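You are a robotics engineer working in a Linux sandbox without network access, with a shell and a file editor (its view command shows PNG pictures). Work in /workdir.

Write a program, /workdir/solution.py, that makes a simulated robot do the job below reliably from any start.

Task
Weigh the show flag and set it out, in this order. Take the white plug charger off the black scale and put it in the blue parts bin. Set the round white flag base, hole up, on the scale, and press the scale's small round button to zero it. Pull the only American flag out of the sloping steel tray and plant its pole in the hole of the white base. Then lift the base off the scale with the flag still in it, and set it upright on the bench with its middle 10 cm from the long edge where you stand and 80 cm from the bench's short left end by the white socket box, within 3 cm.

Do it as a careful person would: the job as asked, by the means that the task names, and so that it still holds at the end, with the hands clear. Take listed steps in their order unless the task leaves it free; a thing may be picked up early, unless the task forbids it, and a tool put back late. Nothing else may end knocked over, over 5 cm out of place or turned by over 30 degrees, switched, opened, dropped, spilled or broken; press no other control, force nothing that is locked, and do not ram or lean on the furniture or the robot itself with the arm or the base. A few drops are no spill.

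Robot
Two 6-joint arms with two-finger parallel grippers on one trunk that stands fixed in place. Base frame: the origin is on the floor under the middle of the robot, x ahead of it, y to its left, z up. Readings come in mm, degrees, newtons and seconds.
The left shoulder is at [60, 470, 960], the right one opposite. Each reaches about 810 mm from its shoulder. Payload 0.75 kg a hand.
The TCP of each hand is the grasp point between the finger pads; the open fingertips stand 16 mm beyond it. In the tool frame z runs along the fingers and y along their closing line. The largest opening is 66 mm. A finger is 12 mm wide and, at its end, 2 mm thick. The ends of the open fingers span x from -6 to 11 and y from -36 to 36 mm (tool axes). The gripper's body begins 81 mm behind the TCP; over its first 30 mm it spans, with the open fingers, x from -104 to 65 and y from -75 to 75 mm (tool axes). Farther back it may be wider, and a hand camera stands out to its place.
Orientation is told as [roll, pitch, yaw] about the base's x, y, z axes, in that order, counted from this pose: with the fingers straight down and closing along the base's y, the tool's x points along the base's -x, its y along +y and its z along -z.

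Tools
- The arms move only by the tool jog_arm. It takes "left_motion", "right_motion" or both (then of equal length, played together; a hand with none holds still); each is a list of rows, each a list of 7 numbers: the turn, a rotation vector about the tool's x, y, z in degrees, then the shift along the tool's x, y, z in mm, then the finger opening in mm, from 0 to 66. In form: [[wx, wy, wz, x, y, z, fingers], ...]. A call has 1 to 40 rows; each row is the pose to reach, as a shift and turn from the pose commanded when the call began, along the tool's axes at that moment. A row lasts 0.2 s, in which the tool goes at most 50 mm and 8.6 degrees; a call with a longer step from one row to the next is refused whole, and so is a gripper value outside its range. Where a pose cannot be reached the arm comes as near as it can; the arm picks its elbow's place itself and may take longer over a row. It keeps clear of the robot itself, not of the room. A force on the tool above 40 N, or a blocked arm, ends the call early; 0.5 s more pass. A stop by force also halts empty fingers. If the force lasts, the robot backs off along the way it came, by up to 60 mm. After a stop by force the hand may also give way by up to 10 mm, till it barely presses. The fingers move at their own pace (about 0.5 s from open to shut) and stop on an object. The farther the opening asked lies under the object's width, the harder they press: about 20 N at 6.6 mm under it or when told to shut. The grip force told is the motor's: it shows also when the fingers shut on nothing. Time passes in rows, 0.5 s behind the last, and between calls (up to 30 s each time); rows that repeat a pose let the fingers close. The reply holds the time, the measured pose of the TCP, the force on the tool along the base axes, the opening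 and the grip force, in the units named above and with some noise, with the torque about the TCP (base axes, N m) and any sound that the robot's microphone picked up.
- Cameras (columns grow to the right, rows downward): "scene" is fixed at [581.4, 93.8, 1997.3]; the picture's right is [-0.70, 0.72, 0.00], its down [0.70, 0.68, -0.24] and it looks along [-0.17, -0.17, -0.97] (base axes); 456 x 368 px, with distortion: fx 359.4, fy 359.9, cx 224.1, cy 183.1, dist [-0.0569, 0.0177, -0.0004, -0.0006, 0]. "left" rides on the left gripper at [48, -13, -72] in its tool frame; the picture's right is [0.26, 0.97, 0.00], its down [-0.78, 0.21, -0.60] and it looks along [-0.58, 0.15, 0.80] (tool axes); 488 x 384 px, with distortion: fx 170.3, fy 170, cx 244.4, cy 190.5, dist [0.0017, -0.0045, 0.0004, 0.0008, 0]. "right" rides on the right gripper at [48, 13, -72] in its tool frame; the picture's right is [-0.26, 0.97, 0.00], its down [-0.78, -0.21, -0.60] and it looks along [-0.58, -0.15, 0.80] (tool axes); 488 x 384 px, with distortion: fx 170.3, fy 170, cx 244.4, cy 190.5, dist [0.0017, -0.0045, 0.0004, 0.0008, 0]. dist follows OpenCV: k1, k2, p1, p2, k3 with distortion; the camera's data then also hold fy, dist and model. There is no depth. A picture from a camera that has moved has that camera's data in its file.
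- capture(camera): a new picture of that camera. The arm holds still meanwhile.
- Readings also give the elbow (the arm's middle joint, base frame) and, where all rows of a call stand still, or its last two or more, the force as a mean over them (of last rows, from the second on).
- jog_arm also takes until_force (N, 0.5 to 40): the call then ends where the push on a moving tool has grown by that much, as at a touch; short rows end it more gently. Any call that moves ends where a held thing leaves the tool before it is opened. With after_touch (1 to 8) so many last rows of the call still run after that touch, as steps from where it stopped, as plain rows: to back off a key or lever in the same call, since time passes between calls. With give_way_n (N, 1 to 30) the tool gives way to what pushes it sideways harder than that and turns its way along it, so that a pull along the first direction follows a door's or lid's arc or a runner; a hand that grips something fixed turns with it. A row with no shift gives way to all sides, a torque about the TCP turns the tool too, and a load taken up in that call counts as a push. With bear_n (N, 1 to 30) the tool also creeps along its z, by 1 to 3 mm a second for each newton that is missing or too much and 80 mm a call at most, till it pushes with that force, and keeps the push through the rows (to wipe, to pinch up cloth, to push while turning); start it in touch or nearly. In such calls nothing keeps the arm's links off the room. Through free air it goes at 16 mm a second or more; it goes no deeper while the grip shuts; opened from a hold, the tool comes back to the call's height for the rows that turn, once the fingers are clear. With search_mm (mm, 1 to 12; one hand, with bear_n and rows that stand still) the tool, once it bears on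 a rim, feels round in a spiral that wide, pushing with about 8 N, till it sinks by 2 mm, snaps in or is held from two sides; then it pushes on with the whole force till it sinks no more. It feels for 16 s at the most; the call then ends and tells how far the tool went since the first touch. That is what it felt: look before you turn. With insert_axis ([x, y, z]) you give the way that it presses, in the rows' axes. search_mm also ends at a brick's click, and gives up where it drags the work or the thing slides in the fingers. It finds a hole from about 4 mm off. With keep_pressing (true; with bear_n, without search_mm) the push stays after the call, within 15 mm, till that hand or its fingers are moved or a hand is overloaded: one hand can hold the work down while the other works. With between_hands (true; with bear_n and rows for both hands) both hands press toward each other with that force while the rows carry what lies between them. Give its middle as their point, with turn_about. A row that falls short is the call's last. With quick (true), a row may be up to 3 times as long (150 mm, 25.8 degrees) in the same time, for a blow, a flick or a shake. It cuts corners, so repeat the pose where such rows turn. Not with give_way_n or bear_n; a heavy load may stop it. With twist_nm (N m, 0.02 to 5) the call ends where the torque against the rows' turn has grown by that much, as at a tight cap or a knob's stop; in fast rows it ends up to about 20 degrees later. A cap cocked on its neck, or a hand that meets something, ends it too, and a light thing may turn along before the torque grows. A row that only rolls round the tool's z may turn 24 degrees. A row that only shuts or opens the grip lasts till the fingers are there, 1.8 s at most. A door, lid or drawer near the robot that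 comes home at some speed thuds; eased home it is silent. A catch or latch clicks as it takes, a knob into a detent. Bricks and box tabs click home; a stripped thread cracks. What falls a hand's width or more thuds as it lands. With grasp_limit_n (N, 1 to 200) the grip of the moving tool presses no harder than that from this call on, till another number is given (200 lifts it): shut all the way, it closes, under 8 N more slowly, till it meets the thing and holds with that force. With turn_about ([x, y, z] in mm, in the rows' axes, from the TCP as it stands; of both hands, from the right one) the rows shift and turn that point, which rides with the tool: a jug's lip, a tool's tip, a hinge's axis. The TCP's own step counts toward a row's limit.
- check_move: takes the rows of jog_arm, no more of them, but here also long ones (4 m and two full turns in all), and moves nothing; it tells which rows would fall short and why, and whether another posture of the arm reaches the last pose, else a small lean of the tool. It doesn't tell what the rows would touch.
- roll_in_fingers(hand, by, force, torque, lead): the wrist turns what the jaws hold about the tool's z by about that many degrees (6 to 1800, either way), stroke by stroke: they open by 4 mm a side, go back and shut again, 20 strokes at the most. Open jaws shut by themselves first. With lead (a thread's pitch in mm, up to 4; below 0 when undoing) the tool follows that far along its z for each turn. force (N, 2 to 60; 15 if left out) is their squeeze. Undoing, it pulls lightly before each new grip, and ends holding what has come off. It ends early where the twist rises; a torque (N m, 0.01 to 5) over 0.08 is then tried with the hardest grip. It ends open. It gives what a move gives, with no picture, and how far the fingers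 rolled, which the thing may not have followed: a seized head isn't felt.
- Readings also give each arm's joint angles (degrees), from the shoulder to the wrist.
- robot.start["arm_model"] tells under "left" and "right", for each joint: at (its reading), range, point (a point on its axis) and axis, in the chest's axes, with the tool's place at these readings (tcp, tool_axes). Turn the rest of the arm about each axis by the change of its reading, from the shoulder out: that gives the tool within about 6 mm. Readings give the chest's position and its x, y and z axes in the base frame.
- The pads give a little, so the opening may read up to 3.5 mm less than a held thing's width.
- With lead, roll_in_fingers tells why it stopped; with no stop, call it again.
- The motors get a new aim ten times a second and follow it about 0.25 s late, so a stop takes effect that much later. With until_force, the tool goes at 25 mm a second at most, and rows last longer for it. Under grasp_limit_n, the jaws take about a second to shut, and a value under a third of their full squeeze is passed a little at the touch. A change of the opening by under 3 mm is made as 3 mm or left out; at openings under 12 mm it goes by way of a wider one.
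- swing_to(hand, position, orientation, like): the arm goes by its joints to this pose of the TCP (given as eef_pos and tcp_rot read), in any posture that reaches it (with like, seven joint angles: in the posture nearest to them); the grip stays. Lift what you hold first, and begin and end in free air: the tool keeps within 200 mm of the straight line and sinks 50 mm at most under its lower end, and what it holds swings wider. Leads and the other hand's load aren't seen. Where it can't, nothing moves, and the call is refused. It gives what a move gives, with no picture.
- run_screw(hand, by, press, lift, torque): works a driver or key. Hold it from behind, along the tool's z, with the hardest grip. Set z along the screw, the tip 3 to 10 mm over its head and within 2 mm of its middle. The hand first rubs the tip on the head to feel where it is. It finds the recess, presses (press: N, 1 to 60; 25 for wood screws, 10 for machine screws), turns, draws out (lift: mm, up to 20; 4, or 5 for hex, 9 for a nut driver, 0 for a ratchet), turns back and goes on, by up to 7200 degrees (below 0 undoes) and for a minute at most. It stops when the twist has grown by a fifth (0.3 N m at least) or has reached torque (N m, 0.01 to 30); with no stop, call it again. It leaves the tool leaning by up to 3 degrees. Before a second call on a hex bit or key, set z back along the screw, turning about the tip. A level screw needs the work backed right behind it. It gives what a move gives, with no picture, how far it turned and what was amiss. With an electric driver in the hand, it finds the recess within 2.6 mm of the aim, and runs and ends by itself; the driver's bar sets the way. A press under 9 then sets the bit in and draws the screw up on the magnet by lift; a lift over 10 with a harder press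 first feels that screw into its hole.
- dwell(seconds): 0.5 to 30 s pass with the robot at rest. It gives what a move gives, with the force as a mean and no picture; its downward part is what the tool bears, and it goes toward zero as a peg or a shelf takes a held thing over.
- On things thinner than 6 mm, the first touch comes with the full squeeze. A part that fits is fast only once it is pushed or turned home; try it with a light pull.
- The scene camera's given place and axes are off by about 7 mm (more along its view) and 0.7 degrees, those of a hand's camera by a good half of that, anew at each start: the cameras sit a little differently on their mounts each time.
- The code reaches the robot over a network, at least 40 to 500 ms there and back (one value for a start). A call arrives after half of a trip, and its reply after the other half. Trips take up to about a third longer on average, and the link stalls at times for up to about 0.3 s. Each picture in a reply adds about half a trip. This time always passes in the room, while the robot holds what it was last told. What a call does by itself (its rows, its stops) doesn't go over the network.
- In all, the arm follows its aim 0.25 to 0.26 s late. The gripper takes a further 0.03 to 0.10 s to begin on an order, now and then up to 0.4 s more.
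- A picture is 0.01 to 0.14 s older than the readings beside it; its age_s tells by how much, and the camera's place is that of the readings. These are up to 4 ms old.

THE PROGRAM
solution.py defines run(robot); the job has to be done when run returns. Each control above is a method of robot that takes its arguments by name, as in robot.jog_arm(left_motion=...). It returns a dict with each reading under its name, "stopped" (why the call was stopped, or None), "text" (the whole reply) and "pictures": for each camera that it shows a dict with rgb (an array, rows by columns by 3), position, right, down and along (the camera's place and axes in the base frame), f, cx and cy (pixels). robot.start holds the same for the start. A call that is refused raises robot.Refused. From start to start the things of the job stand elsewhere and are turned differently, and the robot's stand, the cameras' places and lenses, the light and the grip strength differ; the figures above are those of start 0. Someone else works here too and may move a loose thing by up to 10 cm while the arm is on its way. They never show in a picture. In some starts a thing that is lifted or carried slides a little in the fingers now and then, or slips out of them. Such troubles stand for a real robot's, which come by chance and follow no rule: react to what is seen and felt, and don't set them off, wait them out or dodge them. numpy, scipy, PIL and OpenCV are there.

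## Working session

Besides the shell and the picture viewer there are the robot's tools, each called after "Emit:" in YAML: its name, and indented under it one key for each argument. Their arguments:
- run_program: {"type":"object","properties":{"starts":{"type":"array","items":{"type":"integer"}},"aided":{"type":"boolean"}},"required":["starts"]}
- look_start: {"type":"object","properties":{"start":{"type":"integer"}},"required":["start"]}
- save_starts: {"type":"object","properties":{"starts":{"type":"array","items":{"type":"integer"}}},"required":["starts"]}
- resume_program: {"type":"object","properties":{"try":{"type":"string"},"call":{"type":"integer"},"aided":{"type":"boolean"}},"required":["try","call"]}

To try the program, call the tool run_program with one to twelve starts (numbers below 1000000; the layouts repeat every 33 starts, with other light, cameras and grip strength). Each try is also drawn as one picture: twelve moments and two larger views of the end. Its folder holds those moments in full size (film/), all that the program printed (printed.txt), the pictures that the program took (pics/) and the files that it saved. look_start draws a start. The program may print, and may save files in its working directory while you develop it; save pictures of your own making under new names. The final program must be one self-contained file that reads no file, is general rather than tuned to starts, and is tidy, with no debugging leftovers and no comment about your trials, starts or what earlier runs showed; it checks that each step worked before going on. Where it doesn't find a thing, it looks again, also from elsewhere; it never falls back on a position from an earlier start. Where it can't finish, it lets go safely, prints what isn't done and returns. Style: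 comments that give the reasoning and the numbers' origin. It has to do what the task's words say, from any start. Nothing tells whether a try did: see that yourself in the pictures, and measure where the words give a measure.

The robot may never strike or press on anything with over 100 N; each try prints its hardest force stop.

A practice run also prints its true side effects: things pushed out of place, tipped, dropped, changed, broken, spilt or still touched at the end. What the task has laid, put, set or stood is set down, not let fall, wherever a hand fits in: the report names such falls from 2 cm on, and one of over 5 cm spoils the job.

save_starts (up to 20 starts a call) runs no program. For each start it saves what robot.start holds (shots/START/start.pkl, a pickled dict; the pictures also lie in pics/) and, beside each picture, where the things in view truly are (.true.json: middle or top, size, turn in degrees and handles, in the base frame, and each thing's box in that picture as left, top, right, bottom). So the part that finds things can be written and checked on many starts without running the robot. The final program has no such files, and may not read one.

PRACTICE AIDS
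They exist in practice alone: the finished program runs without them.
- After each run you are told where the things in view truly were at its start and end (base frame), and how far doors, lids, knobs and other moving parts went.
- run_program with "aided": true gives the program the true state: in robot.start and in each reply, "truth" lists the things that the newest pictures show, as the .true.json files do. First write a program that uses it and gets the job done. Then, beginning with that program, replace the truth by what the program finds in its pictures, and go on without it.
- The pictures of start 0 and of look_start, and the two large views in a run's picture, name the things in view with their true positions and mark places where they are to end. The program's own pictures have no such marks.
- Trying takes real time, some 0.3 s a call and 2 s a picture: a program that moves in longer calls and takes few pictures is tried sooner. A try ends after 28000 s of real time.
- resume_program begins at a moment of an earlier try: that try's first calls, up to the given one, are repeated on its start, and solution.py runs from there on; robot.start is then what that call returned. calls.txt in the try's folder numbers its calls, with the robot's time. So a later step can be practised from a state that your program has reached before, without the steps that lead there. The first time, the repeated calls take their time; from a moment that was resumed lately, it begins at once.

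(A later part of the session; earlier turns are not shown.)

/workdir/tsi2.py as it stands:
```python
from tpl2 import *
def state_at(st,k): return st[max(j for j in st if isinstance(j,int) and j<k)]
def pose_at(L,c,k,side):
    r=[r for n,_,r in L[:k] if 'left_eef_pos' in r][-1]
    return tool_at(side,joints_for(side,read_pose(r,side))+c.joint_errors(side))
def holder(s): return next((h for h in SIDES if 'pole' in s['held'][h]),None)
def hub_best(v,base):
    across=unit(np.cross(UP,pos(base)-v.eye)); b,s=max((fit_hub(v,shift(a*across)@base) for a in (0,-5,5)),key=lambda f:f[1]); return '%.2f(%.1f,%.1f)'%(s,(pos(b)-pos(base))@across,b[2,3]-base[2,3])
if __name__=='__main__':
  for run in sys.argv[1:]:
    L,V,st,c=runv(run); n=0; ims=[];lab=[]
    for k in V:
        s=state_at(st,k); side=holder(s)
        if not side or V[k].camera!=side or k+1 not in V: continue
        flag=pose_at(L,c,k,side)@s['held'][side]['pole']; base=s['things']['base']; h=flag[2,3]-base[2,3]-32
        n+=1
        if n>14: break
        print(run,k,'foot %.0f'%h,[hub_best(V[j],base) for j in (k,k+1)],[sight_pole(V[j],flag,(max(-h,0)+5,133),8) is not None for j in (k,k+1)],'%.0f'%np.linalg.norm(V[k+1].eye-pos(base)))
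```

```bash
cd /workdir; cat src/50_arm.py src/70_cell.py
```

```text
# ---------------------------------------------------------------------------------------------
# Driving one arm
# ---------------------------------------------------------------------------------------------

WIDE = 66.0                                     # the fingers' largest opening
FAST, GENTLE, SLOW = 40.0, 22.0, 7.0            # top speeds in mm per row; jog_arm allows 50


class Arm:
    """Moves an arm along planned joint angles in spite of its sag and friction.

    All poses and angles that pass in and out are true ones; only the rows sent are the motors'.
    """

    def __init__(self, side, link):
        self.side, self.link = side, link
        self.gap = min(self.width, WIDE)                    # as last ordered
        self.command = read_pose(link.reply, side)          # rows count from here
        self.command_known = False
        self.lag_trim = np.zeros((2, 6))

    @property
    def errors(self):
        return self.link.calibration.joint_errors(self.side)

    @property
    def told_joints(self):
        """From the told pose, which is finer than the told angles, unless that is ambiguous."""
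        rough = read_joints(self.link.reply, self.side)
        fine = joints_for(self.side, read_pose(self.link.reply, self.side))
        return fine if np.abs(fine - rough).max() < 4 else rough

    @property
    def joints(self):
        return self.told_joints + self.errors

    @property
    def pose(self):
        return tool_at(self.side, self.joints)

    @property
    def width(self):
        return self.link.reply[self.side + "_finger_gap"]

    def lag_band(self, joints):
        """How far each joint rests from its command after turning forward, and after turning back.

        Measured by stepping each joint to and fro. The shoulder's figure grows with the arm's
        overhang; lag_trim holds what the moves of this run add to the figures.
        """
        elbow, wrist, _ = links(self.side, joints)
        overhang = sum(np.linalg.norm((point - SHOULDER[self.side])[:2]) for point in (elbow, wrist)) / 2
        band = np.array([[-0.17, 0.4, 0.15, -0.2, -0.2, -0.3],
                         [0.17, 0.83 + 0.0041 * overhang, 0.95, 0.2, 0.4, 0.3]]) + self.lag_trim
        return band[0], np.maximum(band[1], band[0])

    def sync(self):
        """At the start and after a stop the command is unknown: orders the present pose outright."""
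        if self.command_known:
            return
        joints = self.told_joints
        joints = joints - np.mean(self.lag_band(joints), 0)
        self.command = tool_at(self.side, joints)
        angles = Rotation.from_matrix((self.command @ aim(0, 0))[:3, :3]).as_euler("xyz", degrees=True)
        self.link.call("swing_to", hand=self.side, position=pos(self.command).tolist(), orientation=angles.tolist(),
                       like=np.insert(joints * SENSE[self.side], 2, 0).tolist())
        self.command_known = True

    def send(self, commands, **options):
        """Plays commanded poses as rows, with more rows put in where a step would be too long."""
        poses = [self.command]
        for pose in commands:
            step = inverse(poses[-1]) @ pose
            count = int(max(np.linalg.norm(pos(step)) / 48, np.linalg.norm(turn_of(step)) / 8.2)) + 1
            poses.extend(blend(poses[-1], pose, np.arange(1, count + 1) / count))
        for first in range(1, len(poses), 40):
            steps = inverse(self.command) @ np.array(poses[first:first + 40])
            rows = np.c_[turn_of(steps), pos(steps), np.full(len(steps), self.gap)]
            reply = self.link.call("jog_arm", **{self.side + "_motion": rows.tolist()}, **options)
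            self.command = self.command @ steps[-1]
            trouble = reply["stopped"] or next((words for words in reply if "out of reach" in words or "leant" in words), None)
            if trouble:
                self.command_known = False
                raise Setback(f"{self.side} arm: {trouble}")

    def follow(self, leg, speed, learn=False):
        """Goes from where the arm is along a leg of joint angles.

        With the elbow nearly straight, friction alone can read as 40 N and stop the arm. It then
        goes on more slowly.
        """
        for slowing in (1, 2, 4):
            try:
                return self._play(leg, speed / slowing, learn)
            except Setback as stop:
                if slowing == 4 or "force" not in str(stop) or self.joints[2] > 60:
                    raise
                leg = leg[np.argmin(np.linalg.norm((leg[:-1] - self.joints) * JOINT_LEVER, axis=1)):]

    def _play(self, leg, speed, learn):
        """Sends a leg as rows that ease in and out, and that lead each joint by its lag."""
        self.sync()
        leg = np.vstack([self.joints, leg[1:]]) - self.errors
        tools = tool_at(self.side, leg)
        steps = inverse(tools[:-1]) @ tools[1:]
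        travel = np.max([np.linalg.norm(pos(steps), axis=1), 6 * np.linalg.norm(turn_of(steps), axis=1),
                         4 * np.abs(np.diff(leg, axis=0)).max(1)], 0)
        travel *= np.interp(leg[1:, 2], [36, 55], [2.2, 1])     # stretched, friction reads as a large force
        along = np.r_[0, np.cumsum(travel + 1e-6)]
        count = int(max(1.6 * along[-1] / speed, np.sqrt(along[-1] / 2))) + 1
        marks = along[-1] * (1 - np.cos(np.pi * np.arange(count + 1) / count)) / 2
        wanted = np.array([np.interp(marks, along, angles) for angles in leg.T]).T
        # A joint that turns round stands still until its command has crossed the band of lag, so
        # the command crosses it within the first tenth of a degree.
        lag = np.nan_to_num(leg[0] - joints_for(self.side, self.command))
        commands = []
        for before, joints in zip(wanted, wanted[1:]):
            low, high = self.lag_band(joints)
            change = joints - before
            lag = np.where(change > 0, np.maximum(lag - 20 * change, np.minimum(low, lag + 20 * change)),
                           np.minimum(lag - 20 * change, np.maximum(high, lag + 20 * change)))
            commands.append(joints - lag)
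        self.send(tool_at(self.side, np.array(commands)))
        if learn:
            at_edge = np.abs(np.array([low, high]) - lag) < 0.02
            gain = np.array([0.5, 0.6, 0.6, 0.2, 0.4, 0.2])     # the roll joints read noisily
            self.lag_trim = np.clip(self.lag_trim + at_edge * gain * (self.told_joints - wanted[-1]), -1, 1)

    def glide(self, pose, speed=SLOW, learn=False):
        """Takes the tool straight to a pose."""
        leg = joints_for(self.side, blend(self.pose, pose, np.linspace(0, 1, 25)))
        if not np.isfinite(leg).all() or np.abs(np.diff(leg, axis=0)).max() > 25:
            raise Setback(f"the {self.side} arm has no straight way to {pos(pose).round()}")
        self.follow(leg, speed, learn)

    def settle(self, pose, within=1.5, speed=SLOW):
        """The same, and corrects what the readings then show to be missing."""
        for _ in range(4):
            self.glide(pose, speed, learn=True)
            if np.linalg.norm(pos(self.pose) - pos(pose)) < within:
                break

    def rest(self):
        """Takes the lead off the joints. With it, friction lets them creep on by some mm in ten seconds."""
        self.sync()
        joints = self.told_joints
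        self.send([tool_at(self.side, joints - np.mean(self.lag_band(joints), 0))])

    def press(self, force, back):
        """Pushes straight down till it bears with a force, then rises by back."""
        self.sync()
        down = -UP @ self.command[:3, :3]
        try:
            self.send([self.command] * 12, bear_n=force, insert_axis=down.tolist())
            self.send([raised(self.command, back * k / 4) for k in range(1, 5)])
        finally:
            self.command_known = False      # the robot has shifted it to make the force

    def fingers(self, gap, **options):
        self.sync()
        self.gap = float(np.clip(gap, 0, WIDE))
        self.send([self.command], **options)


class Link:
    """The calls to the robot, with its latest readings and the calibration that corrects them."""

    def __init__(self, robot):
        self.robot, self.reply, self.calibration = robot, robot.start, Calibration()
        self.clicks = 0         # how many the microphone has picked up

    def call(self, name, **arguments):
        try:
            self.reply = getattr(self.robot, name)(**arguments)
        except self.robot.Refused as refusal:
            raise Setback(f"{name} was refused: {refusal}") from None
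        self.clicks += "click" in str(self.reply.get("heard"))
        return self.reply

    def view(self, camera):
        view = View(camera, self.robot.capture(camera=camera)["pictures"][camera], self.reply)
        self.calibration.place([view])
        return view


# ---------------------------------------------------------------------------------------------
# The robot in its room: safe moves and looks
# ---------------------------------------------------------------------------------------------

# The share of an outline that lies on edges is 0.6 to 0.9 for the thing itself, and for chance
# clutter mostly under 0.3.
GOOD_FIT, POOR_FIT = 0.5, 0.3


def combos(*axes):
    """All combinations of the values on these axes, as one flat array per axis."""
    return [values.ravel() for values in np.meshgrid(*axes, indexing="ij")]


def cheapest(costs):
    """The index of the least cost in an array of any shape."""
    return np.unravel_index(np.argmin(costs), np.shape(costs))


def pointing(target, azimuth, tilt, distance, roll=0.0):
    """Tool poses that point at a target, which the hand's camera then sees just clear of the fingers."""
    distance = np.asarray(distance, float)
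    return shift(target) @ aim(azimuth, tilt, roll) @ shift(np.stack([0 * distance - 8, 0 * distance, -distance], -1))


class Cell:
    """Both arms, and what is known of the things around them."""

    def __init__(self, robot):
        self.link = Link(robot)
        self.arms = {side: Arm(side, self.link) for side in SIDES}
        self.bench = None
        self.things = {}                                # name: pose, of what stands free
        self.held = {side: {} for side in SIDES}        # name: pose in the tool's axes
        self.lost = set()                               # things whose noted pose is only a guess
        self.setbacks = 0                               # in the present step
        self.rng = np.random.default_rng(0)

    def varied(self, costs):
        """After a setback chance has a say in each choice, so that a plan that failed is not just repeated."""
        return costs + self.rng.uniform(0, 0.5 * self.setbacks, np.shape(costs))

    def space(self, side, without=(), gap=None, planning=False):
        """The obstacles for an arm; when planning ahead, without its load and the other arm."""
        boxes = furniture_boxes(self.bench)
        for name, pose in self.things.items():
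            if name not in without:
                boxes += thing_boxes(name, pose)
        if "scale" not in self.things:
            # Until the things are found, the tray's place is rough too, and the flag stands in it.
            boxes += [box(self.bench, (-40, 400), (-1000, -150), (0, 70)),
                      box(self.bench @ TRAY, (-125, 25), (-110, 25), (0, 260))]
        gap = self.arms[side].width if gap is None else gap
        if planning:
            return Space(side, gap, boxes)
        other = self.arms[OTHER[side]]
        return Space(side, gap, boxes, arm_balls(other.side, other.joints, other.width, self.load(other.side)),
                     self.load(side))

    def load(self, side, names=THING_BALLS):
        return np.vstack([NO_BALLS] + [moved_balls(pose, THING_BALLS[name])
                                       for name, pose in self.held[side].items() if name in names])

    def holder(self, name):
        return next((side for side in SIDES if name in self.held[side]), None)

    def attach(self, side, names):
        for name in names:
            self.held[side][name] = inverse(self.arms[side].pose) @ self.things.pop(name)

    def detach(self, side):
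        """Notes that a hand has let go. The charger or the base then stands level on the bench or the scale."""
        poses, self.held[side] = {name: self.arms[side].pose @ pose for name, pose in self.held[side].items()}, {}
        landing = np.eye(4)
        for name in {"charger", "base"} & set(poses):
            pose = poses[name]
            floor = BENCH_TOP + SCALE_HEIGHT * self.on_scale(pos(pose))
            landing = shift([*pos(pose)[:2], floor]) @ turn("z", bearing(pose[:3, 0])) @ inverse(pose)
        self.things.update({name: landing @ pose for name, pose in poses.items()})

    # Moves

    def travel(self, side, pose, margin=22.0, speed=FAST):
        """Takes a hand to a pose by any free way."""
        arm = self.arms[side]
        start, goal = np.clip(arm.joints, JOINT_LOW, JOINT_HIGH), joints_for(side, pose)
        for room in (margin, 0.7 * margin, 0.4 * margin):
            legs = joint_path(self.space(side), start, goal, room)
            if legs:
                for leg in legs:
                    arm.follow(leg, speed if room == margin else GENTLE)
                return
        raise Setback(f"the {side} arm finds no free way to {pos(pose).round()}")

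    def carry(self, side, pose):
        """The same with what it holds kept upright, and as low as the things in the way allow.

        Should it slip, it then lands on its underside. The base with the flag goes slowly, or the
        hand would run on into the pole.
        """
        arm, held = self.arms[side], self.held[side]
        start = tool_at(side, np.clip(arm.joints, JOINT_LOW + 0.3, JOINT_HIGH - 0.3))
        for headroom, margin in ((10, 14), (70, 14), (70, 7), (200, 7)):
            legs = upright_path(self.space(side), start, pose, margin, max(start[2, 3], pose[2, 3]) + headroom)
            if legs:
                for leg in legs:
                    arm.follow(leg, 1.3 * SLOW if "base" in held and "pole" in held else GENTLE)
                return
        if "base" in held:
            raise Setback(f"the {side} arm finds no way to carry the base to {pos(pose).round()}")
        self.travel(side, pose, speed=GENTLE)

    def park(self, side):
        """Folds an arm up above its shoulder, turned a little outward, away from the other's work."""
        joints = np.array([10 if side == "left" else -10, -38, 95, 0, 100, 0])
        if np.abs(self.arms[side].joints - joints).max() > 6:
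            self.travel(side, tool_at(side, joints), margin=35)

    # Looks

    def view(self, camera):
        view = self.link.view(camera)
        for side in SIDES:
            view.hide_balls(moved_balls(self.arms[side].pose, self.load(side, ("charger", "base"))), 3)
        if camera == "scene" and "cloth" in self.things:
            view.hide_balls(moved_balls(self.things["cloth"], THING_BALLS["cloth"]))
        return view

    def eye(self, side):
        return apply(self.arms[side].pose, [CAMERA_BALL[side][:3]])[0]

    def viewpoints(self, side, target, distance, tilts, size, unlike, reserved):
        """Poses with a free sight of a place, the best first, and their costs.

        They lie at about that distance and, if there is room, in other directions than the eyes given.
        They also keep clear of the reserved balls, where the other arm is going to be.
        """
        azimuth, tilt, far, roll = combos(np.arange(-180, 180, 15), tilts, distance * np.array([1, 1.3, 1.7, 2.2, 3]),
                                          [0, -60, 60, 180])
        poses = pointing(target, azimuth, tilt, far, roll)
        eyes = apply(poses, [CAMERA_BALL[side][:3]])[:, 0]
        space = self.space(side)
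        space.balls = np.vstack([space.balls, reserved - [0, 0, 0, 10]])
        cost = self.varied(space.strain(poses, 25) + 2 * np.log(far / distance) + np.abs(roll) / 300)
        for eye in unlike:
            cost += 6 * (unit((eyes - target)[:, :2]) @ unit((eye - target)[:2])) ** 2
        return ((poses[k], cost[k]) for k in np.argsort(cost)[:np.isfinite(cost).sum()]
                if space.in_sight(eyes[k], target, size))

    def go_look(self, sides, target, distance=110.0, tilts=(0, 15, 30, 45), size=60.0, unlike=(), reserved=NO_BALLS):
        """Points whichever of these hands gets the best view at a place, and tells which."""
        best = [(*first, side) for side in sides
                if (first := next(self.viewpoints(side, target, distance, tilts, size, unlike, reserved), None))]
        if not best:
            raise Setback(f"no hand can get a look at {np.round(target)}")
        pose, _, side = min(best, key=lambda option: option[1])
        self.travel(side, pose, 25)
        return side

    def look_at(self, *arguments, **options):
        return self.view(self.go_look(*arguments, **options))

    def survey_poses(self, side, count):
        """Poses that look at the bench's front strip, with the wrist bent in many different ways."""
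        tries, rng = 4000, self.rng
        spots = apply(self.bench, rng.uniform([60, -860, 0], [380, -400, 0], (tries, 3)))
        distance = rng.uniform(130, 380, tries)
        poses = pointing(spots, bearing(spots - SHOULDER[side]) + rng.uniform(-70, 70, tries),
                         rng.uniform(-15, 50, tries), distance, rng.uniform(-150, 150, tries))
        joints = joints_for(side, poses)
        free = self.space(side, planning=True).clearance(joints) > 55
        free &= ((joints > [-80, -35, 48, -110, 25, -150]) & (joints < [80, 70, 145, 110, 115, 150])).all(1)
        if free.sum() < count:
            raise Setback(f"the {side} hand has too few places to look from")
        poses, joints, worth = poses[free], joints[free], distance[free] ** -0.7
        spread = joints / [25, 30, 50, 45, 30, 70]
        chosen = [int(np.argmax(worth))]
        while len(chosen) < count:
            chosen.append(int(np.argmax(cdist(spread, spread[chosen]).min(1) * worth)))
        tour, here = [], self.arms[side].joints
        while chosen:
            chosen.sort(key=lambda k: -np.linalg.norm((joints[k] - here) * JOINT_LEVER))
            tour.append(chosen.pop())
            here = joints[tour[-1]]
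        return poses[tour]

    # Keeping track of the things

    def on_scale(self, point):
        return "scale" in self.things and (np.abs(apply(inverse(self.things["scale"]), [point])[0, :2]) < [108, 84]).all()

    def relocate(self, name, pose):
        """Notes a thing's new pose; what stands on the scale or in the base has gone with it."""
        old = self.things.get(name, pose)
        if name == "base":
            pose = pose @ turn("z", bearing((inverse(pose) @ old)[:3, 0]))      # pictures don't tell its heading
        riders = [rider for rider, place in self.things.items() if rider in THING_BALLS and (
            name == "scale" and self.on_scale(pos(place)) or name == "base" and np.linalg.norm(pos(place) - pos(old)) < 15)]
        self.things.update({rider: pose @ inverse(old) @ self.things[rider] for rider in riders})
        self.things[name] = pose
        self.lost.discard(name)

    def search(self, name, views, middle, reach):
        """Looks for a thing near a place, on the bench or on the scale; tells whether it was found."""
        look, area = APPEARANCES[name], middle[:2, None] + np.outer(np.broadcast_to(reach, 2), [-1, 1])
        floors = (0.0, SCALE_HEIGHT) if name in THING_BALLS else (0.0,)
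        guesses = [pose for floor in floors for pose in likely_poses(look, views, area, BENCH_TOP + floor)
                   if len(floors) == 1 or self.on_scale(pos(pose)) == (floor > 0)]
        if name == "base" and name in self.lost:
            guesses += likely_leans(views, self.things["scale"])
        fits = [fit for guess in guesses if (fit := fit_outline(look, views, guess))[1] >= GOOD_FIT]
        if fits:
            self.relocate(name, max(fits, key=lambda fit: fit[1])[0])
        return bool(fits)

    def refit(self, name, views):
        """Tells whether the views show a thing where it was last known, and if so refines its pose."""
        pose, share = fit_outline(APPEARANCES[name], views, self.things[name])
        if share >= GOOD_FIT:
            self.relocate(name, pose)
        return share >= GOOD_FIT

    def is_missing(self, name, view):
        return fit_outline(APPEARANCES[name], [view], self.things[name])[1] < POOR_FIT

    def watch(self):
        """Someone may move things at any time: looks for those that the scene camera misses at their place."""
        scene = self.view("scene")
        for name in APPEARANCES:
            if name in self.things and (name in self.lost or self.is_missing(name, scene)):
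                self.look_for(name)

    def look_for(self, name):
        """Finds a thing within 130 mm of where it was last known, with new looks from changing directions."""
        sides = [side for side in SIDES if not self.held[side]]
        self.lost.add(name)
        print('   look_for', name)  # DEV
        views = []
        for distance in (110, 110, 200, 300):
            views.append(self.look_at(sides, pos(self.things[name]), distance, size=90, unlike=[v.eye for v in views]))
            if self.refit(name, views[-1:]) or len(views) > 1 and self.search(name, views, pos(self.things[name]), 130):
                return
        raise Setback(f"the {name} is not to be seen")

    def make_sure(self, side, name):
        """With a hand poised at a thing, tells the small move that its pose needs; a setback if it is a large one."""
        arm, planned = self.arms[side], self.things[name]
        poised, own, scene = arm.pose, self.view(side), self.view("scene")
        if self.is_missing(name, scene) or not (self.refit(name, [own]) or self.refit(name, [scene])):
            self.look_for(name)         # glare or the hand itself may only have hidden it
        change = inverse(planned) @ self.things[name]
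        if np.linalg.norm(pos(change)) > 10 or np.linalg.norm(turn_of(change)) > 10:
            raise Setback(f"the {name} has been moved")
        if not self.held[OTHER[side]]:
            self.park(OTHER[side])
        if np.linalg.norm(pos(arm.pose) - pos(poised)) > 5:
            self.travel(side, poised)
        return self.things[name] @ inverse(planned)
```

```bash
cd /workdir; cat src/85_flag.py src/90_job.py
```

```text
# ---------------------------------------------------------------------------------------------
# Handling the flag
# ---------------------------------------------------------------------------------------------

FLAG = ("pole", "cloth")
POLE_OPENING = 30.0
# Grips are measured from the pole's foot. The low one just clears the tray. Two hands need 38 mm
# between them, and the lower one 42 for the hub.
LOW_GRIP, HIGH_GRIP, GRIP_SPACING = 55.0, 80.0, 38.0
POISE = 13.0        # with the foot this high over the hub, the holder's camera has both in its picture


def pole_grips(height):
    """Tool poses all round a pole. At this lean the hand clears the pole above, and its camera sees the foot."""
    return HEADINGS @ backed(raised(aim(0, 55), height), 5)


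def likeliest_hole(misses):
    """Where the hole most likely lies, from its seen place, once the foot has met the rim at some spots.

    Light from one side shifts the pole's image, so sightings are off by some 0.8 mm, each the same way.
    """
    spots = level_grid((-2, 2.1), (-2, 2.1), 0, 0.25).reshape(-1, 3)
    odds = np.exp(-(spots ** 2).sum(1) / (2 * 0.8 ** 2))
    for miss in misses:
        odds *= 1 - 0.5 * np.exp(-((spots - miss)[:, :2] ** 2).sum(1))
    return spots[np.argmax(odds)]


class FlagBearer(Mover):
    """Takes the flag by its bare pole, passes it from hand to hand and puts it into the base."""

    def __init__(self, robot):
        super().__init__(robot)
        self.socket = None      # the flag's pose in the tray, until it has been drawn out

    @property
    def flag(self):
        side = self.holder("pole")
        return self.arms[side].pose @ self.held[side]["pole"] if side else self.things["pole"]

    def note_flag(self, flag, side=None):
        """Notes the flag's pose: in that hand, or else standing free."""
        self.held = {hand: {} if "pole" in held else held for hand, held in self.held.items()}
        self.things = {name: pose for name, pose in self.things.items() if name not in FLAG}
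        self.things.update(dict.fromkeys(FLAG, flag))
        if side:
            self.attach(side, FLAG)

    def recover(self):
        """Before anything else a held pole is drawn out of the base; one that has slipped early is in its socket."""
        side = self.holder("pole")
        if side and self.socket is not None and self.arms[side].width < EMPTY:
            self.note_flag(self.socket)
        elif side and "base" in self.things and np.linalg.norm(self.foot[:2]) < 15 and self.foot[2] < 5:
            self.arms[side].glide(raised(self.arms[side].pose, POISE - self.foot[2]))
        super().recover()

    def grip_height(self, side):
        return pos(inverse(self.held[side]["pole"]))[2] - 5 * np.cos(np.radians(55))

    def planting_strain(self, side, tools):
        """The strain of planting and drawing back, for tool poses with the pole's foot at the base's underside."""
        space = self.space(side, ("base", *FLAG), POLE_OPENING, True)
        tools = raised(tools, HUB_HEIGHT - HOLE_DEPTH)
        return np.maximum(space.line_strain(tools, 60 * UP), space.approach_strain(tools, HOVER))

    def grip_pole(self, side, tool, sideways, span, search):
        """Closes a hand on the pole, aiming by its own view and by one from the side."""
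        arm, grip = self.arms[side], inverse(self.flag) @ tool
        arm.fingers(POLE_OPENING)
        self.travel(side, backed(tool, HOVER))
        flag, count = fit_pole([sideways, self.view(side)], self.flag, span, search, 2)
        if count < 2 or self.socket is not None and np.linalg.norm(turn_of(inverse(self.flag) @ flag)) > 3.5:
            raise Setback("the flag's pole is not to be seen")
        arm.settle(backed(flag @ grip, 25), 1.5)
        arm.settle(flag @ grip, 1.5)
        arm.fingers(0)
        if not EMPTY < arm.width < 2 * POLE_WIDTH:
            raise Setback(f"the fingers shut to {arm.width:.0f} mm, not on the pole")
        return flag

    def grip_in_socket(self):
        """Only the right hand reaches the tray. It grips high if it will have to pass the flag on."""
        self.note_flag(self.socket)
        direct = np.isfinite(self.planting_strain("right", self.things["base"] @ pole_grips(LOW_GRIP))).any()
        tools = self.flag @ pole_grips(LOW_GRIP if direct else HIGH_GRIP)
        costs = self.space("right", ("pole",), POLE_OPENING, True).approach_strain(tools, HOVER)
        tool, span = tools[np.argmin(self.varied(costs))], (SOCKET_DEPTH + 6, CLOTH_START - 25)
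        self.park("left")
        eyes = [pos(backed(tool, 99))] * 2
        for _ in range(3):
            sideways = self.look_at(["right"], pos(self.flag @ shift(70 * UP)), 70, (52, 64, 76), 20, eyes)
            if sight_pole(sideways, self.flag, span, 12):
                break
            eyes.append(sideways.eye)
        self.note_flag(self.grip_pole("right", tool, sideways, span, 12), "right")
        self.socket = self.flag

    def draw_out(self):
        """Pulls the pole from its socket in short steps, and sways a little where it sticks.

        It sits loosely but jams under a side load; a long pull would then strip the fingers up the pole.
        """
        arm, axis = self.arms["right"], self.socket[:3, 2]
        start = self.socket @ inverse(self.held["right"]["pole"])
        arm.rest()
        stalls = 0
        while (risen := (pos(arm.pose) - pos(start)) @ axis) < SOCKET_DEPTH + 3:
            if stalls > 5:
                arm.glide(start)
                self.detach("right")
                raise Setback("the flag sticks in its socket")
            sway = 1.5 * (-1) ** stalls * (stalls > 0)
            arm.glide(shift((risen + 8 + 3 * stalls) * axis) @ start @ shift([0, sway, 0]))
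            stalls = stalls + 1 if (pos(arm.pose) - pos(start)) @ axis < risen + 3 else 0
            print(' pull %.0f' % risen + '!' * stalls, end='')  # DEV
        for height in (30, 45):
            arm.glide(shift((SOCKET_DEPTH + height) * axis) @ start)
            if self.sight_foot("right"):
                self.socket = None
                return
        arm.glide(start)
        self.detach("right")
        raise Setback("the flag has not come out of its socket")

    def sight_foot(self, side):
        """Tells whether a hand's camera shows the foot of the pole it holds, and notes any slip."""
        view = self.view(side)
        flag, count = fit_pole([view], self.flag, (6, CLOTH_START - 15), 4, 2)
        height = foot_height(view, flag)
        print('   foot %d %.1f' % (count, height), end='')  # DEV
        if not (count and height > -22):
            return False
        self.note_flag(flag @ shift(height * UP), side)
        return True

    def hand_over(self, giver):
        """Passes the flag to the other hand, upright above the middle of the bench."""
        taker, height = OTHER[giver], self.grip_height(giver)
        grips = pole_grips(height - GRIP_SPACING if height > HIGH_GRIP - 8 else height + GRIP_SPACING)
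        x, y = combos([420, 480, 540], [-100, 0, 100])
        flags = (shift(np.c_[x, y, 0 * x + BENCH_TOP + 100])[:, None] @ HEADINGS[::3]).reshape(-1, 4, 4)
        holds = flags @ inverse(self.held[giver]["pole"])
        giving = self.space(giver, (), POLE_OPENING, True).approach_strain(holds, HOVER)
        space, options = self.space(taker, (), POLE_OPENING, True), []
        for k in np.flatnonzero(giving < 1):
            space.balls = arm_balls(giver, joints_for(giver, holds[k]), POLE_WIDTH, self.load(giver, ("cloth",)))
            options.append((giving[k] + space.approach_strain(flags[k] @ grips[::2], HOVER).min(), k))
        cost, best = min(options, default=(np.inf, 0))
        if not np.isfinite(cost):
            raise Setback("the hands find no place to meet")
        self.park(taker)
        self.carry(giver, holds[best])
        tools = self.flag @ grips
        tool = tools[np.argmin(self.space(taker, gap=POLE_OPENING).approach_strain(tools, HOVER))]
        self.arms[giver].rest()
        self.note_flag(self.grip_pole(taker, tool, self.view(giver), (4, height - 15), 8), taker)
        self.arms[giver].fingers(POLE_OPENING)
        self.arms[giver].glide(backed(self.arms[giver].pose, HOVER))
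        self.park(giver)

    @property
    def mouth(self):
        return pos(self.things["base"]) + HUB_HEIGHT * UP

    @property
    def foot(self):
        """The place of the pole's foot, from the middle of the hole's mouth."""
        return pos(self.flag) - self.mouth

    def foot_at(self, side, place):
        """The tool pose that holds the pole upright with its foot at such a place."""
        upright = swivel(np.degrees(np.cross(self.flag[:3, 2], UP)))
        return shift(self.mouth + place) @ upright @ shift(-pos(self.flag)) @ self.arms[side].pose

    def sight_in(self, side):
        """Refits the hub and the pole above it in the same two views, so that the cameras' errors cancel."""
        views, base = [self.view(side), self.view(OTHER[side])], self.things["base"]
        for _ in range(2):
            rays = [sight_hub(view, base) for view in views]
            if any(ray is None for ray in rays):
                return False
            # Each view tells only where the hub lies across its line of sight.
            across = np.cross(UP, rays)
            base = shift(np.linalg.solve([*across, UP], [*(across * [v.eye for v in views]).sum(1), base[2, 3]]))
        flag, count = fit_pole(views, self.flag, (5, CLOTH_START - 15), 8, 3)
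        if count < 2:
            return False
        # The holder's view is the nearer one. It shows the foot as much too high as it shows the hub.
        too_high = (views[0].eye + rays[0] - self.mouth)[2]
        rise = np.nan_to_num(foot_height(views[0], flag) - too_high)
        print('\n   sight base', (pos(base) - pos(self.things["base"]))[:2], 'foot', (pos(flag) - pos(self.flag))[:2], 'rise %.1f hi %.1f' % (rise, too_high), 'dist %.0f' % np.linalg.norm(rays[1]), 'cross %.0f' % wrap(bearing(rays[0]) - bearing(rays[1])), end='')  # DEV
        self.things["base"] = base
        self.note_flag(flag @ shift(rise * UP), side)
        return True

    def lower_foot(self, side, aside, depth, step):
        """Lowers the foot in steps, aiming anew at each, till it is that deep or stalls; tells the places passed.

        With short steps the soft arm bears lightly on the rim. Under a firm push, as for search_mm,
        the pole swings round in the fingers and shoves the base away.
        """
        track, stalls = [self.foot], 0
        # Above the rim, and at the first step, a stall is only the joints' friction.
        while track[-1][2] > -depth and stalls < (1 if len(track) > 2 and track[-1][2] < 3 else 3):
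            height = track[-1][2] - step
            self.arms[side].glide(self.foot_at(side, aside + height * UP), learn=height > 1)
            track.append(self.foot)
            stalls = stalls + 1 if track[-2][2] - track[-1][2] < 1 else 0
        print('  %.1f %.1f/%.1f>%.1f' % (*track[-min(len(track), 2)], track[-1][2]), end='')  # DEV
        return track

    def push_home(self, side, aside):
        """Lowers the pole to the hole's bottom, and sees that it stands in the hub and not beside it."""
        for step in (5, 5, 8, 12):
            if self.foot[2] > 3 - HOLE_DEPTH:
                self.lower_foot(side, aside, HOLE_DEPTH - 3, step)
                self.arms[side].rest()
        # The holder's own fingers now hide most of the pole from it, so each view counts for what it shows.
        views = [self.view(side), self.view(OTHER[side])]
        flag, _ = fit_pole(views, self.flag, (HOLE_DEPTH + 5, CLOTH_START - 15), 8, 3)
        hubs = [view.eye + ray for view in views if (ray := sight_hub(view, self.things["base"])) is not None]
        print('\n   deep', _, [apply(inverse(flag), [hub])[0] for hub in hubs])  # DEV
        return (self.foot[2] < -HOLE_DEPTH / 2 and len(hubs) > 0
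                and np.linalg.norm(apply(inverse(flag), hubs)[:, :2], axis=1).max() < 6)    # beside it, 12

    def poise_pole(self, side):
        """Holds the foot over the hole, from a side that leaves the other hand a look across the holder's."""
        arm, base = self.arms[side], self.things["base"]
        tools = base @ HEADINGS @ inverse(self.held[side]["pole"])
        alike = unit(tools[:, :2, 2]) @ unit((pos(base) - SHOULDER[OTHER[side]])[:2])
        costs = (self.planting_strain(side, tools) + alike ** 2
                 + np.linalg.norm(turn_of(inverse(arm.pose) @ tools), axis=1) / 300)
        self.park(OTHER[side])
        self.carry(side, raised(tools[np.argmin(self.varied(costs))], HUB_HEIGHT + 40))
        self.sight_foot(side)
        arm.settle(self.foot_at(side, POISE * UP), 2)
        arm.rest()

    def insert_pole(self, side):
        """Plants the held flag while the other hand watches from the side.

        The hole leaves about 1 mm of play and each move scatters by as much, so it takes a few tries.
        """
        arm = self.arms[side]
        self.poise_pole(side)
        seated = self.foot_at(side, -HOLE_DEPTH * UP)
        way = arm_balls(side, joints_for(side, np.array([seated, backed(seated, HOVER)])), POLE_OPENING)
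        eyes = [self.eye(side)] * 3
        for _ in range(3):
            self.go_look([OTHER[side]], self.mouth + POISE * UP, 70, (52, 64, 76), 20, eyes, way.reshape(-1, 4))
            self.arms[OTHER[side]].rest()
            misses = []
            while len(misses) < 9 and self.sight_in(side):
                aside = likeliest_hole(misses)
                track = self.lower_foot(side, aside, 5, 3.5)
                if self.foot[2] < -5 and self.push_home(side, aside):
                    return
                misses.append(np.mean(track[-3:][:2], 0))
                arm.glide(self.foot_at(side, POISE * UP))
                if self.foot[2] < POISE / 2:
                    arm.settle(self.foot_at(side, POISE * UP), 4)
                arm.rest()
            eyes.append(self.eye(OTHER[side]))
            self.look_for("base")
            if np.linalg.norm(self.foot[:2]) > 10:
                raise Setback("the base has been moved")
        raise Setback("the pole does not go into the hole")

    def confirm_flag(self, side):
        """Makes sure that the flag stands in the base, with more looks if the hand's own does not show it."""
        views = [self.view(side)]
        while True:
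            if not self.refit("base", views):
                self.look_for("base")
            self.note_flag(raised(shift(pos(self.things["base"])), HUB_HEIGHT - HOLE_DEPTH)
                           @ turn("z", bearing(self.flag[:3, 0])))
            if sight_pole(views[-1], self.flag, (HOLE_DEPTH + 4, 90), 7):
                return
            if len(views) == 4:
                raise Setback("the flag does not stand in the base")
            views.append(self.look_at(SIDES, pos(self.flag) + 45 * UP, 110, (45, 60), 40, [v.eye for v in views]))


# ---------------------------------------------------------------------------------------------
# The job
# ---------------------------------------------------------------------------------------------

class Job(FlagBearer):
    """The steps of the task. Each can be begun again after a setback, and ends with a check."""

    def __init__(self, robot):
        super().__init__(robot)
        self.views = []

    def survey(self):
        """Finds the bench and the things on it, and calibrates the arms on the way."""
        if self.bench is None:
            self.bench = find_bench([self.view("scene")], 25)
        if self.bench is None:
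            self.bench = find_bench([self.view(camera) for camera in ("scene", *SIDES)], 40)
        if self.bench is None:
            raise Setback("the bench is not to be seen")
        self.things = {}
        for side in ("right", "left"):
            self.park(OTHER[side])
            for pose in self.survey_poses(side, 10):
                self.travel(side, pose, 50)
                self.views.append(self.view(side))
        # The goal is measured from the bench's left end, which shows well only from high above.
        corner = [self.look_at(["left"], pos(self.bench @ shift([x, 0, 0])), 330, (0, 10, 20, 30), 400) for x in (60, 330)]
        self.park("left")
        self.views.append(self.view("scene"))
        if self.link.calibration.solve(self.views, self.bench) > 1.5:
            raise Setback("the pictures do not agree with each other")
        self.link.calibration.place(corner)
        bench = trim_bench(self.views + corner, self.bench)
        if bench is None:
            raise Setback("the bench's edges are not to be seen")
        self.bench = bench
        middle = pos(self.bench @ shift([220, -640, 0]))
        for name in APPEARANCES:
            if not self.search(name, self.views[-21:], middle, [220, 360]):
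                self.things = {}
                raise Setback(f"the {name} is not to be seen")
        self.socket = self.bench @ TRAY @ shift(-SOCKET_DEPTH * UP) @ turn("z", -151)
        self.note_flag(self.socket)

    def bin_places(self):
        x, yaw, tip = combos([-22, -10, 0, 10, 22], np.arange(0, 360, 15), [-20, 0, 20])
        poses = self.things["bin"] @ shift(np.c_[x, 0 * x, 20 + 0.4 * abs(tip)]) @ turn("z", yaw) @ turn("y", tip)
        return Destination(poses, abs(tip) / 20, 65)

    def charger_in_bin(self):
        place = self.things["bin"]
        view = self.look_at(SIDES, pos(place), 130, (0, 15))
        self.refit("bin", [view])
        area = white_area(view, apply(place, level_grid((-62, 62), (-42, 42), 25, 1)))
        print('white', area)  # DEV
        return area > 700       # its narrow side is 42 x 24 mm

    def charger_to_bin(self):
        self.watch()
        self.bring(charger_handling(), self.bin_places(), "bin")
        if not self.charger_in_bin():
            self.lost.add("charger")
            raise Setback("the charger is not in the bin")
        del self.things["charger"]

    def pan_places(self):
        x, y = combos([-22, 0], [-22, 0, 22])
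        spots = self.things["scale"] @ shift(PAN + np.c_[x, y, 0 * x])
        planting = [self.planting_strain(side, spots[:, None] @ pole_grips(LOW_GRIP)).min(1) + extra
                    for side, extra in (("right", 0), ("left", 4))]     # the left hand needs a handover
        costs = np.minimum(np.min(planting, 0), 20) + np.hypot(x, y) / 60
        return Destination((spots[:, None] @ HEADINGS).reshape(-1, 4, 4), np.repeat(costs, len(HEADINGS)), 30)

    def base_to_scale(self):
        self.watch()
        side = self.bring(base_handling(False), self.pan_places(), "scale")
        if not self.refit("base", [self.view(side)]):
            self.look_for("base")
        if np.abs(apply(inverse(self.things["scale"]), [pos(self.things["base"])])[0] - PAN).max() > 45:
            raise Setback("the base does not stand on the scale's pan")

    def shows_zero(self, side):
        """Whether the scale's display reads zero; glare may hide it, so it looks from several directions."""
        views = [self.view(side)]
        while True:
            self.refit("scale", views[-1:])
            print('zero', zero_likeness(views[-1], self.things["scale"]))  # DEV
            if zero_likeness(views[-1], self.things["scale"]) > 0.7:        # other numbers score under 0.5
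                return True
            if len(views) == 4:
                return False
            views.append(self.look_at([side], pos(self.things["scale"] @ shift(DISPLAY)), 80, size=30,
                                      unlike=[view.eye for view in views[1:]]))

    def zero_scale(self):
        """Presses the button with shut fingers, as upright as the reach allows, and harder till it works."""
        self.watch()
        azimuth, tilt, roll = combos(np.arange(0, 360, 15), [0, 15, 30, 45], [0, 90, 180, 270])
        tips = np.c_[1.5 + 5 * np.cos(np.radians(roll)) * (tilt > 0), 0 * tilt, 16 + 0 * tilt]      # the lowest corner
        tools = self.things["scale"] @ shift(BUTTON + 4 * UP) @ aim(azimuth, tilt, roll) @ shift(-tips)
        costs = np.array([self.space(side, gap=0, planning=True).line_strain(tools, 45 * UP) + tilt / 15 for side in SIDES])
        if not np.isfinite(costs).any():
            raise Setback("no hand can reach the scale's button")
        side, best = cheapest(self.varied(costs))
        side, tool = SIDES[side], tools[best]
        arm = self.arms[side]
        self.park(OTHER[side])
        clicks = self.link.clicks
        for force in (8, 16, 28):
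            arm.fingers(0)
            self.travel(side, raised(tool, 45))
            tool = self.make_sure(side, "scale") @ tool
            arm.settle(tool, 1.5)
            arm.press(force, 60)
            arm.fingers(WIDE)
            self.link.call("dwell", seconds=2)      # the display is slow
            if self.shows_zero(side):
                return
        if self.link.clicks == clicks:
            raise Setback("the scale does not go to zero")
        print("The scale's button clicked, but its display could not be read.")

    def plant_flag(self):
        self.watch()
        if self.socket is not None:
            if not self.holder("pole"):
                self.grip_in_socket()
            self.draw_out()
        side = self.holder("pole")
        if side:
            tools = self.things["base"] @ HEADINGS @ inverse(self.held[side]["pole"])
            if not np.isfinite(self.planting_strain(side, tools)).any():
                self.hand_over(side)
                side = OTHER[side]
            self.insert_pole(side)
            arm = self.arms[side]
            arm.fingers(POLE_OPENING)
            self.detach(side)
            arm.glide(backed(arm.pose, HOVER))
        self.link.call("dwell", seconds=4)      # the scale weighs the flag with no hand on it
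        self.confirm_flag(OTHER[side or "left"])

    def goal_places(self):
        """The goal and spots round it, for when something is in the way; with any heading that leaves the cloth free."""
        x, y = combos([-12, 0, 12], [-12, 0, 12])
        poses = (self.bench @ shift(GOAL + np.c_[x, y, 0 * x]))[:, None] @ HEADINGS
        costs = 3 * self.crowding(poses, ("base", *FLAG)) + np.hypot(x, y)[:, None] / 6
        return Destination(poses.reshape(-1, 4, 4), costs.ravel(), 30)

    def set_out(self):
        self.watch()
        goal = pos(self.bench @ shift(GOAL))
        if self.holder("base") or np.linalg.norm(pos(self.things["base"]) - goal) > 20:
            self.confirm_flag(self.bring(base_handling(True), self.goal_places()))
        print('goal miss', pos(self.things["base"]) - goal)  # DEV
        if np.linalg.norm(pos(self.things["base"]) - goal) > 20:     # the task allows 30; the rest is for errors
            raise Setback("the base does not stand at its goal")

    def clear_hands(self):
        """Sets down on a free spot whatever a step that failed has left in a hand, and parks the arms."""
        for side in SIDES:
            if held := self.held[side]:
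                poses = (shift(self.free_spots(held))[:, None] @ HEADINGS[::3]).reshape(-1, 4, 4)
                way = charger_handling() if "charger" in held else base_handling("pole" in held)
                if way.names[0] not in held:        # a flag by itself is laid flat
                    way = replace(way, names=FLAG, width=POLE_WIDTH, release=POLE_OPENING, round=False)
                    poses = raised(poses, 22) @ aim(0, -25) @ held["pole"]
                self.set_down(side, way, Destination(poses, 3 * self.crowding(poses, way.names), 30))
        if self.bench is not None:
            for side in SIDES:
                self.park(side)

    def persist(self, step, tries=6):
        """Does a step, beginning it again after each setback; tells whether it was done in the end."""
        for self.setbacks in range(tries):
            try:
                if self.setbacks:
                    self.recover()
                step()
                return True
            except (Setback, ValueError) as setback:        # the latter from a fit with too little to go by
                print(f"Setback: {setback}.")
        return False


def run(robot):
    job = Job(robot)
    steps = [(job.survey, "finding the things"),
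             (job.charger_to_bin, "putting the charger into the bin"),
             (job.base_to_scale, "setting the base on the scale"),
             (job.zero_scale, "zeroing the scale"),
             (job.plant_flag, "planting the flag in the base"),
             (job.set_out, "setting the base with the flag at its place on the bench")]
    while steps and job.persist(steps[0][0]):
        _mark(job, steps[0][0].__name__)  # DEV
        steps.pop(0)
    if not job.persist(job.clear_hands):
        steps.append((job.clear_hands, "letting go and taking the hands clear"))
    print("Not done: " + "; ".join(words for _, words in steps) + "." if steps else "The job is done.")
```

```bash
cd /workdir; cat tl.py; python tl.py 034_start2 88 112; python tl.py 034_start17 55 74; cat dev/t12.py dev/log.py dev/state.py
```

```text
from tsi2 import *
def listing(run,a,b):
    L,V,st,c=runv(run)
    for k in range(a,min(b+1,len(L))):
        n,arg,r=L[k]
        if n=='capture':
            T=tdict(r); print(k,'capture',arg['camera'],{x[:8]:T[x]['centre'] for x in ('flag desk stand','plug charger','small american flag') if x in T}); continue
        side='left' if 'left_motion' in arg or arg.get('hand')=='left' else 'right'
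        s=st.get(k,st.get(k-1)); P=pose_at(L,c,k+1,side)
        print(k,n,side,len(arg.get(side+'_motion',[])),'t %.0f'%r['t'],pos(P).round(1),'z',P[:3,2].round(2),'gap',r[side+'_finger_gap'],'J',read_joints(r,side).round(0),{h:(P@p)[:3,3].round(1).tolist() for h,p in s['held'][side].items() if h!='cloth'})
if __name__=='__main__': listing(sys.argv[1],int(sys.argv[2]),int(sys.argv[3]))
88 jog_arm left 4 t 238 [392.1 307.7 826.8] z [-0.03  0.2  -0.98] gap 35.0 J [-31.  22. 109.  12.  58.  42.] {'charger': [391.4, 308.4, 808.7]}
89 jog_arm left 1 t 239 [392.1 308.1 826.5] z [-0.03  0.21 -0.98] gap 45.9 J [-31.  22. 109.  13.  58.  42.] {}
90 jog_arm left 16 t 243 [392.4 306.9 893.5] z [-0.04  0.2  -0.98] gap 45.9 J [-31.  15. 104.  11.  69.  45.] {}
91 jog_arm left 11 t 245 [396.8 302.  919.2] z [-0. -0. -1.] gap 45.9 J [-27.   9. 106.   2.  65.  20.] {}
92 capture left {'flag des': [622.0, -69.0, 806.0], 'plug cha': [387.0, 319.0, 814.0], 'small am': [539.0, -380.0, 1082.0]}
93 capture scene {'flag des': [622.0, -69.0, 806.0], 'plug cha': [387.0, 319.0, 814.0], 'small am': [539.0, -380.0, 1082.0]}
94 jog_arm left 17 t 251 [ 246.   503.3 1216.1] z [ 0.4   0.07 -0.91] gap 45.9 J [ 10. -39.  95.   2. 100.   2.] {}
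95 jog_arm right 1 t 252 [ 244.2 -512.  1215.5] z [ 0.39 -0.13 -0.91] gap 66.0 J [-10. -39.  95.  -0. 100.  -0.] {}
96 jog_arm right 17 t 256 [ 540.  -391.7 1287.7] z [ 0.91 -0.16 -0.38] gap 66.0 J [ 19.  -5.  75. -33.  51.  86.] {}
97 jog_arm right 13 t 259 [ 657.1 -177.  1121. ] z [ 0.92  0.19 -0.34] gap 66.0 J [ 31.  26.  66. -43.  27.  64.] {}
98 jog_arm right 13 t 262 [589.5 -70.8 855.3] z [ 0.79  0.   -0.61] gap 66.0 J [ 46.  51.  63. -56.  42.  88.] {}
99 capture right {'flag des': [622.0, -69.0, 806.0], 'plug cha': [387.0, 319.0, 814.0], 'small am': [539.0, -380.0, 1082.0]}
100 capture scene {'flag des': [622.0, -69.0, 806.0], 'plug cha': [387.0, 319.0, 814.0], 'small am': [539.0, -380.0, 1082.0]}
101 jog_arm right 1 t 264 [588.8 -70.4 853.6] z [ 0.79  0.   -0.62] gap 14.2 J [ 46.  51.  63. -56.  42.  88.] {}
102 jog_arm right 8 t 266 [588.8 -69.1 819.4] z [ 0.79  0.   -0.62] gap 14.2 J [ 46.  55.  62. -59.  41.  92.] {}
103 jog_arm right 2 t 267 [588.8 -71.2 816.2] z [ 0.79  0.   -0.62] gap 14.2 J [ 46.  55.  63. -60.  40.  93.] {}
104 jog_arm right 2 t 268 [587.6 -71.1 816.1] z [ 0.79  0.   -0.62] gap 14.2 J [ 46.  55.  63. -60.  40.  93.] {}
105 jog_arm right 2 t 269 [588.1 -71.3 817.5] z [ 0.79 -0.   -0.62] gap 14.2 J [ 46.  55.  63. -60.  41.  92.] {}
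106 jog_arm right 3 t 270 [589.4 -70.2 815. ] z [ 0.79  0.   -0.61] gap 14.2 J [ 46.  56.  62. -61.  40.  94.] {}
107 jog_arm right 16 t 274 [533.6 -78.7 808.1] z [ 0.79  0.   -0.62] gap 14.2 J [ 50.  49.  78. -70.  40. 108.] {}
108 jog_arm right 10 t 276 [532.3 -79.1 843.8] z [ 0.78 -0.   -0.62] gap 14.2 J [ 50.  44.  79. -64.  42. 102.] {}
109 jog_arm right 1 t 277 [532.  -78.7 844.4] z [ 0.78 -0.   -0.62] gap 66.0 J [ 50.  44.  79. -64.  42. 101.] {}
110 jog_arm right 9 t 280 [ 520.8 -110.4  945. ] z [ 0.64 -0.05 -0.77] gap 66.0 J [ 47.  32.  74. -35.  54.  69.] {}
111 jog_arm right 8 t 282 [518.3 -90.8 893.3] z [ 0.48  0.14 -0.86] gap 66.0 J [ 43.  36.  74. -16.  45.  43.] {}
112 capture right {'flag des': [621.0, -69.0, 806.0], 'plug cha': [387.0, 319.0, 814.0], 'small am': [539.0, -380.0, 1082.0]}
55 jog_arm left 8 t 163 [ 372.7  619.  1180. ] z [ 0.5   0.09 -0.86] gap 66.0 J [ 32. -18.  91. -11.  81.  24.] {}
56 jog_arm left 9 t 166 [ 511.7  616.9 1171.3] z [ 0.52  0.14 -0.84] gap 66.0 J [19.  4. 70. -2. 76.  4.] {}
57 capture left {'flag des': [617.0, -126.0, 806.0], 'plug cha': [598.0, 70.0, 820.0], 'small am': [589.0, -430.0, 1082.0]}
58 jog_arm left 13 t 169 [ 251.7  503.8 1217.4] z [ 0.42  0.08 -0.9 ] gap 66.0 J [ 10. -39.  95.   0. 100.  -0.] {}
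59 capture scene {'flag des': [617.0, -126.0, 806.0], 'plug cha': [598.0, 70.0, 820.0], 'small am': [589.0, -430.0, 1082.0]}
60 capture scene {'flag des': [617.0, -126.0, 806.0], 'plug cha': [598.0, 70.0, 820.0], 'small am': [589.0, -430.0, 1082.0]}
61 jog_arm left 1 t 178 [ 250.5  503.1 1216. ] z [ 0.42  0.08 -0.9 ] gap 66.0 J [ 10. -39.  95.   0. 100.  -0.] {}
62 jog_arm left 31 t 185 [588.5  57.8 889.5] z [ 0.7  -0.06 -0.71] gap 66.0 J [-46.  50.  55.  40.  47. -58.] {}
63 capture left {'flag des': [617.0, -126.0, 806.0], 'plug cha': [598.0, 70.0, 820.0], 'small am': [589.0, -430.0, 1082.0]}
64 capture scene {'flag des': [617.0, -126.0, 806.0], 'plug cha': [598.0, 70.0, 820.0], 'small am': [589.0, -430.0, 1082.0]}
65 jog_arm left 1 t 187 [588.9  57.2 890.2] z [ 0.71 -0.06 -0.71] gap 14.1 J [-46.  50.  55.  40.  47. -58.] {}
66 jog_arm left 8 t 189 [590.   57.9 856.5] z [ 0.7  -0.07 -0.71] gap 14.1 J [-45.  52.  57.  43.  43. -62.] {}
67 jog_arm left 2 t 190 [589.   59.4 854.8] z [ 0.7  -0.06 -0.71] gap 14.1 J [-45.  52.  57.  43.  44. -62.] {}
68 jog_arm left 3 t 191 [590.1  58.8 850. ] z [ 0.71 -0.07 -0.7 ] gap 14.1 J [-45.  53.  58.  45.  43. -64.] {}
69 jog_arm left 17 t 195 [561.8  96.6 840.9] z [ 0.71 -0.06 -0.71] gap 14.1 J [-45.  44.  76.  53.  36. -74.] {}
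70 jog_arm left 10 t 198 [561.7  97.3 877.1] z [ 0.7  -0.06 -0.71] gap 14.1 J [-45.  41.  75.  48.  39. -68.] {}
71 jog_arm left 1 t 199 [562.6  97.1 879.5] z [ 0.7  -0.06 -0.71] gap 66.0 J [-45.  41.  75.  48.  40. -68.] {}
72 jog_arm left 13 t 202 [ 594.8   51.9 1083.8] z [ 0.73 -0.57 -0.37] gap 66.0 J [-38.  29.  69.   0.  16.   7.] {}
73 jog_arm left 12 t 206 [548.8 136.5 908.9] z [ 0.25 -0.43 -0.87] gap 66.0 J [-29.  34.  74. -20.  49.  46.] {}
74 capture left {'flag des': [617.0, -126.0, 806.0], 'plug cha': [599.0, 69.0, 820.0], 'small am': [589.0, -430.0, 1082.0]}
import os
_RUN, _KEY = '033_start2', 61
_pt = Mover.plan_transfer; _fs = Mover.free_spots; _done = set()
def _pt2(self, way, destination):
    if way.names not in _done:
        _done.add(way.names); self._far = pos(self.things[way.names[0]]); return ()
    self._far = None
    return _pt(self, way, destination)
def _fs2(self, names):
    s = _fs(self, names)
    return s if getattr(self, '_far', None) is None else s[np.linalg.norm(s - self._far, axis=1) > 45]
_dn = Mover.draw_nearer
def _dn2(self, way):
    side, tool, pull = self.plan_drag(way); p = pos(self.things[way.names[0]]).copy(); y = bearing(self.things[way.names[0]][:3, 0])
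    _dn(self, way); print('DRAG', way.names, side, 'tilt %.0f' % np.degrees(np.arccos(-tool[2, 2])), 'az %.0f' % bearing(tool[:3, 2]), pull, 'got', pos(self.things[way.names[0]]) - p, 'yaw %.0f' % (bearing(self.things[way.names[0]][:3, 0]) - y))
Mover.plan_transfer = _pt2; Mover.free_spots = _fs2; Mover.draw_nearer = _dn2
import pickle as _pk, traceback as _tb, time as _tm
class _Logger:
    def __init__(s, robot):
        s._r = robot; s.start = robot.start; s.Refused = robot.Refused; s.log = [('start', None, robot.start)]; s.marks=[]
    def __getattr__(s, name):
        def f(**k):
            if _JOBS: _STATES[len(s.log)-1] = _state(_JOBS[0])
            r = getattr(s._r, name)(**k); s.log.append((name, k, r))
            if r.get('stopped'): print('   [%d] STOP' % (len(s.log)-1), r['stopped'][:110])
            for line in r.get('text', '').split('\n'):
                if line.split(':')[0].replace('left', '').replace('right', '') not in ('t', '_eef_pos', '_tcp_rot', '_ft_force', '_wrist_torque', '_finger_gap', '_gripper_force', '_joint angles', '_elbow', 'chest position', 'chest axes', " joints allow a turn about the tool's z of", '') and name != 'capture':
                    if not (line.startswith(('stops so far', 'stopped in')) or 'mean' in line[:30]): print('   [%d] %s' % (len(s.log)-1, line[:200]))
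            return r
        return f
_run = run
_JOBS = []
_init = Job.__init__
def _init2(self, robot): _init(self, robot); _JOBS.append(self)
Job.__init__ = _init2
def run(robot):
    np.set_printoptions(precision=2, suppress=True, linewidth=200)
    p = _Logger(robot); t0=_tm.process_time()
    try: _run(p)
    except Exception: print(_tb.format_exc()[-900:])
    finally:
        print('calls', len(p.log)-1, 'pics', sum(n=='capture' for n,_,_ in p.log), 'cpu %.0f' % (_tm.process_time()-t0))
        _pk.dump(p.log, open('log.pkl', 'wb')); _pk.dump(_STATES, open('states.pkl', 'wb'))
def _state(job):
    return dict(err=job.link.calibration.errors.copy(), bench=job.bench, things=dict(job.things), held={s: dict(h) for s, h in job.held.items()},
                arms={s: (a.gap, a.command, a.command_known, a.lag_trim.copy()) for s, a in job.arms.items()},
                extra={k: (set(v) if isinstance(v, set) else v) for k, v in vars(job).items() if isinstance(v, (int, float, bool, str, set, tuple, np.ndarray, type(None)))})
def _restore(job, run, key):
    import pickle
    st = pickle.load(open(f'/workdir/runs/{run}/states.pkl', 'rb'))[key]
    job.link.calibration.errors = st['err']; job.bench = st['bench']; job.things = st['things']; job.held = st['held']; vars(job).update(st['extra'])
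    for s, a in job.arms.items(): a.gap, a.command, a.command_known, a.lag_trim = st['arms'][s]
_STATES = {}
def _mark(job, name):
    import pickle
    n = len(job.link.robot.log) - 1
    _STATES[name] = _STATES[n] = _state(job)
    print('== [%d] %s' % (n, name))
```

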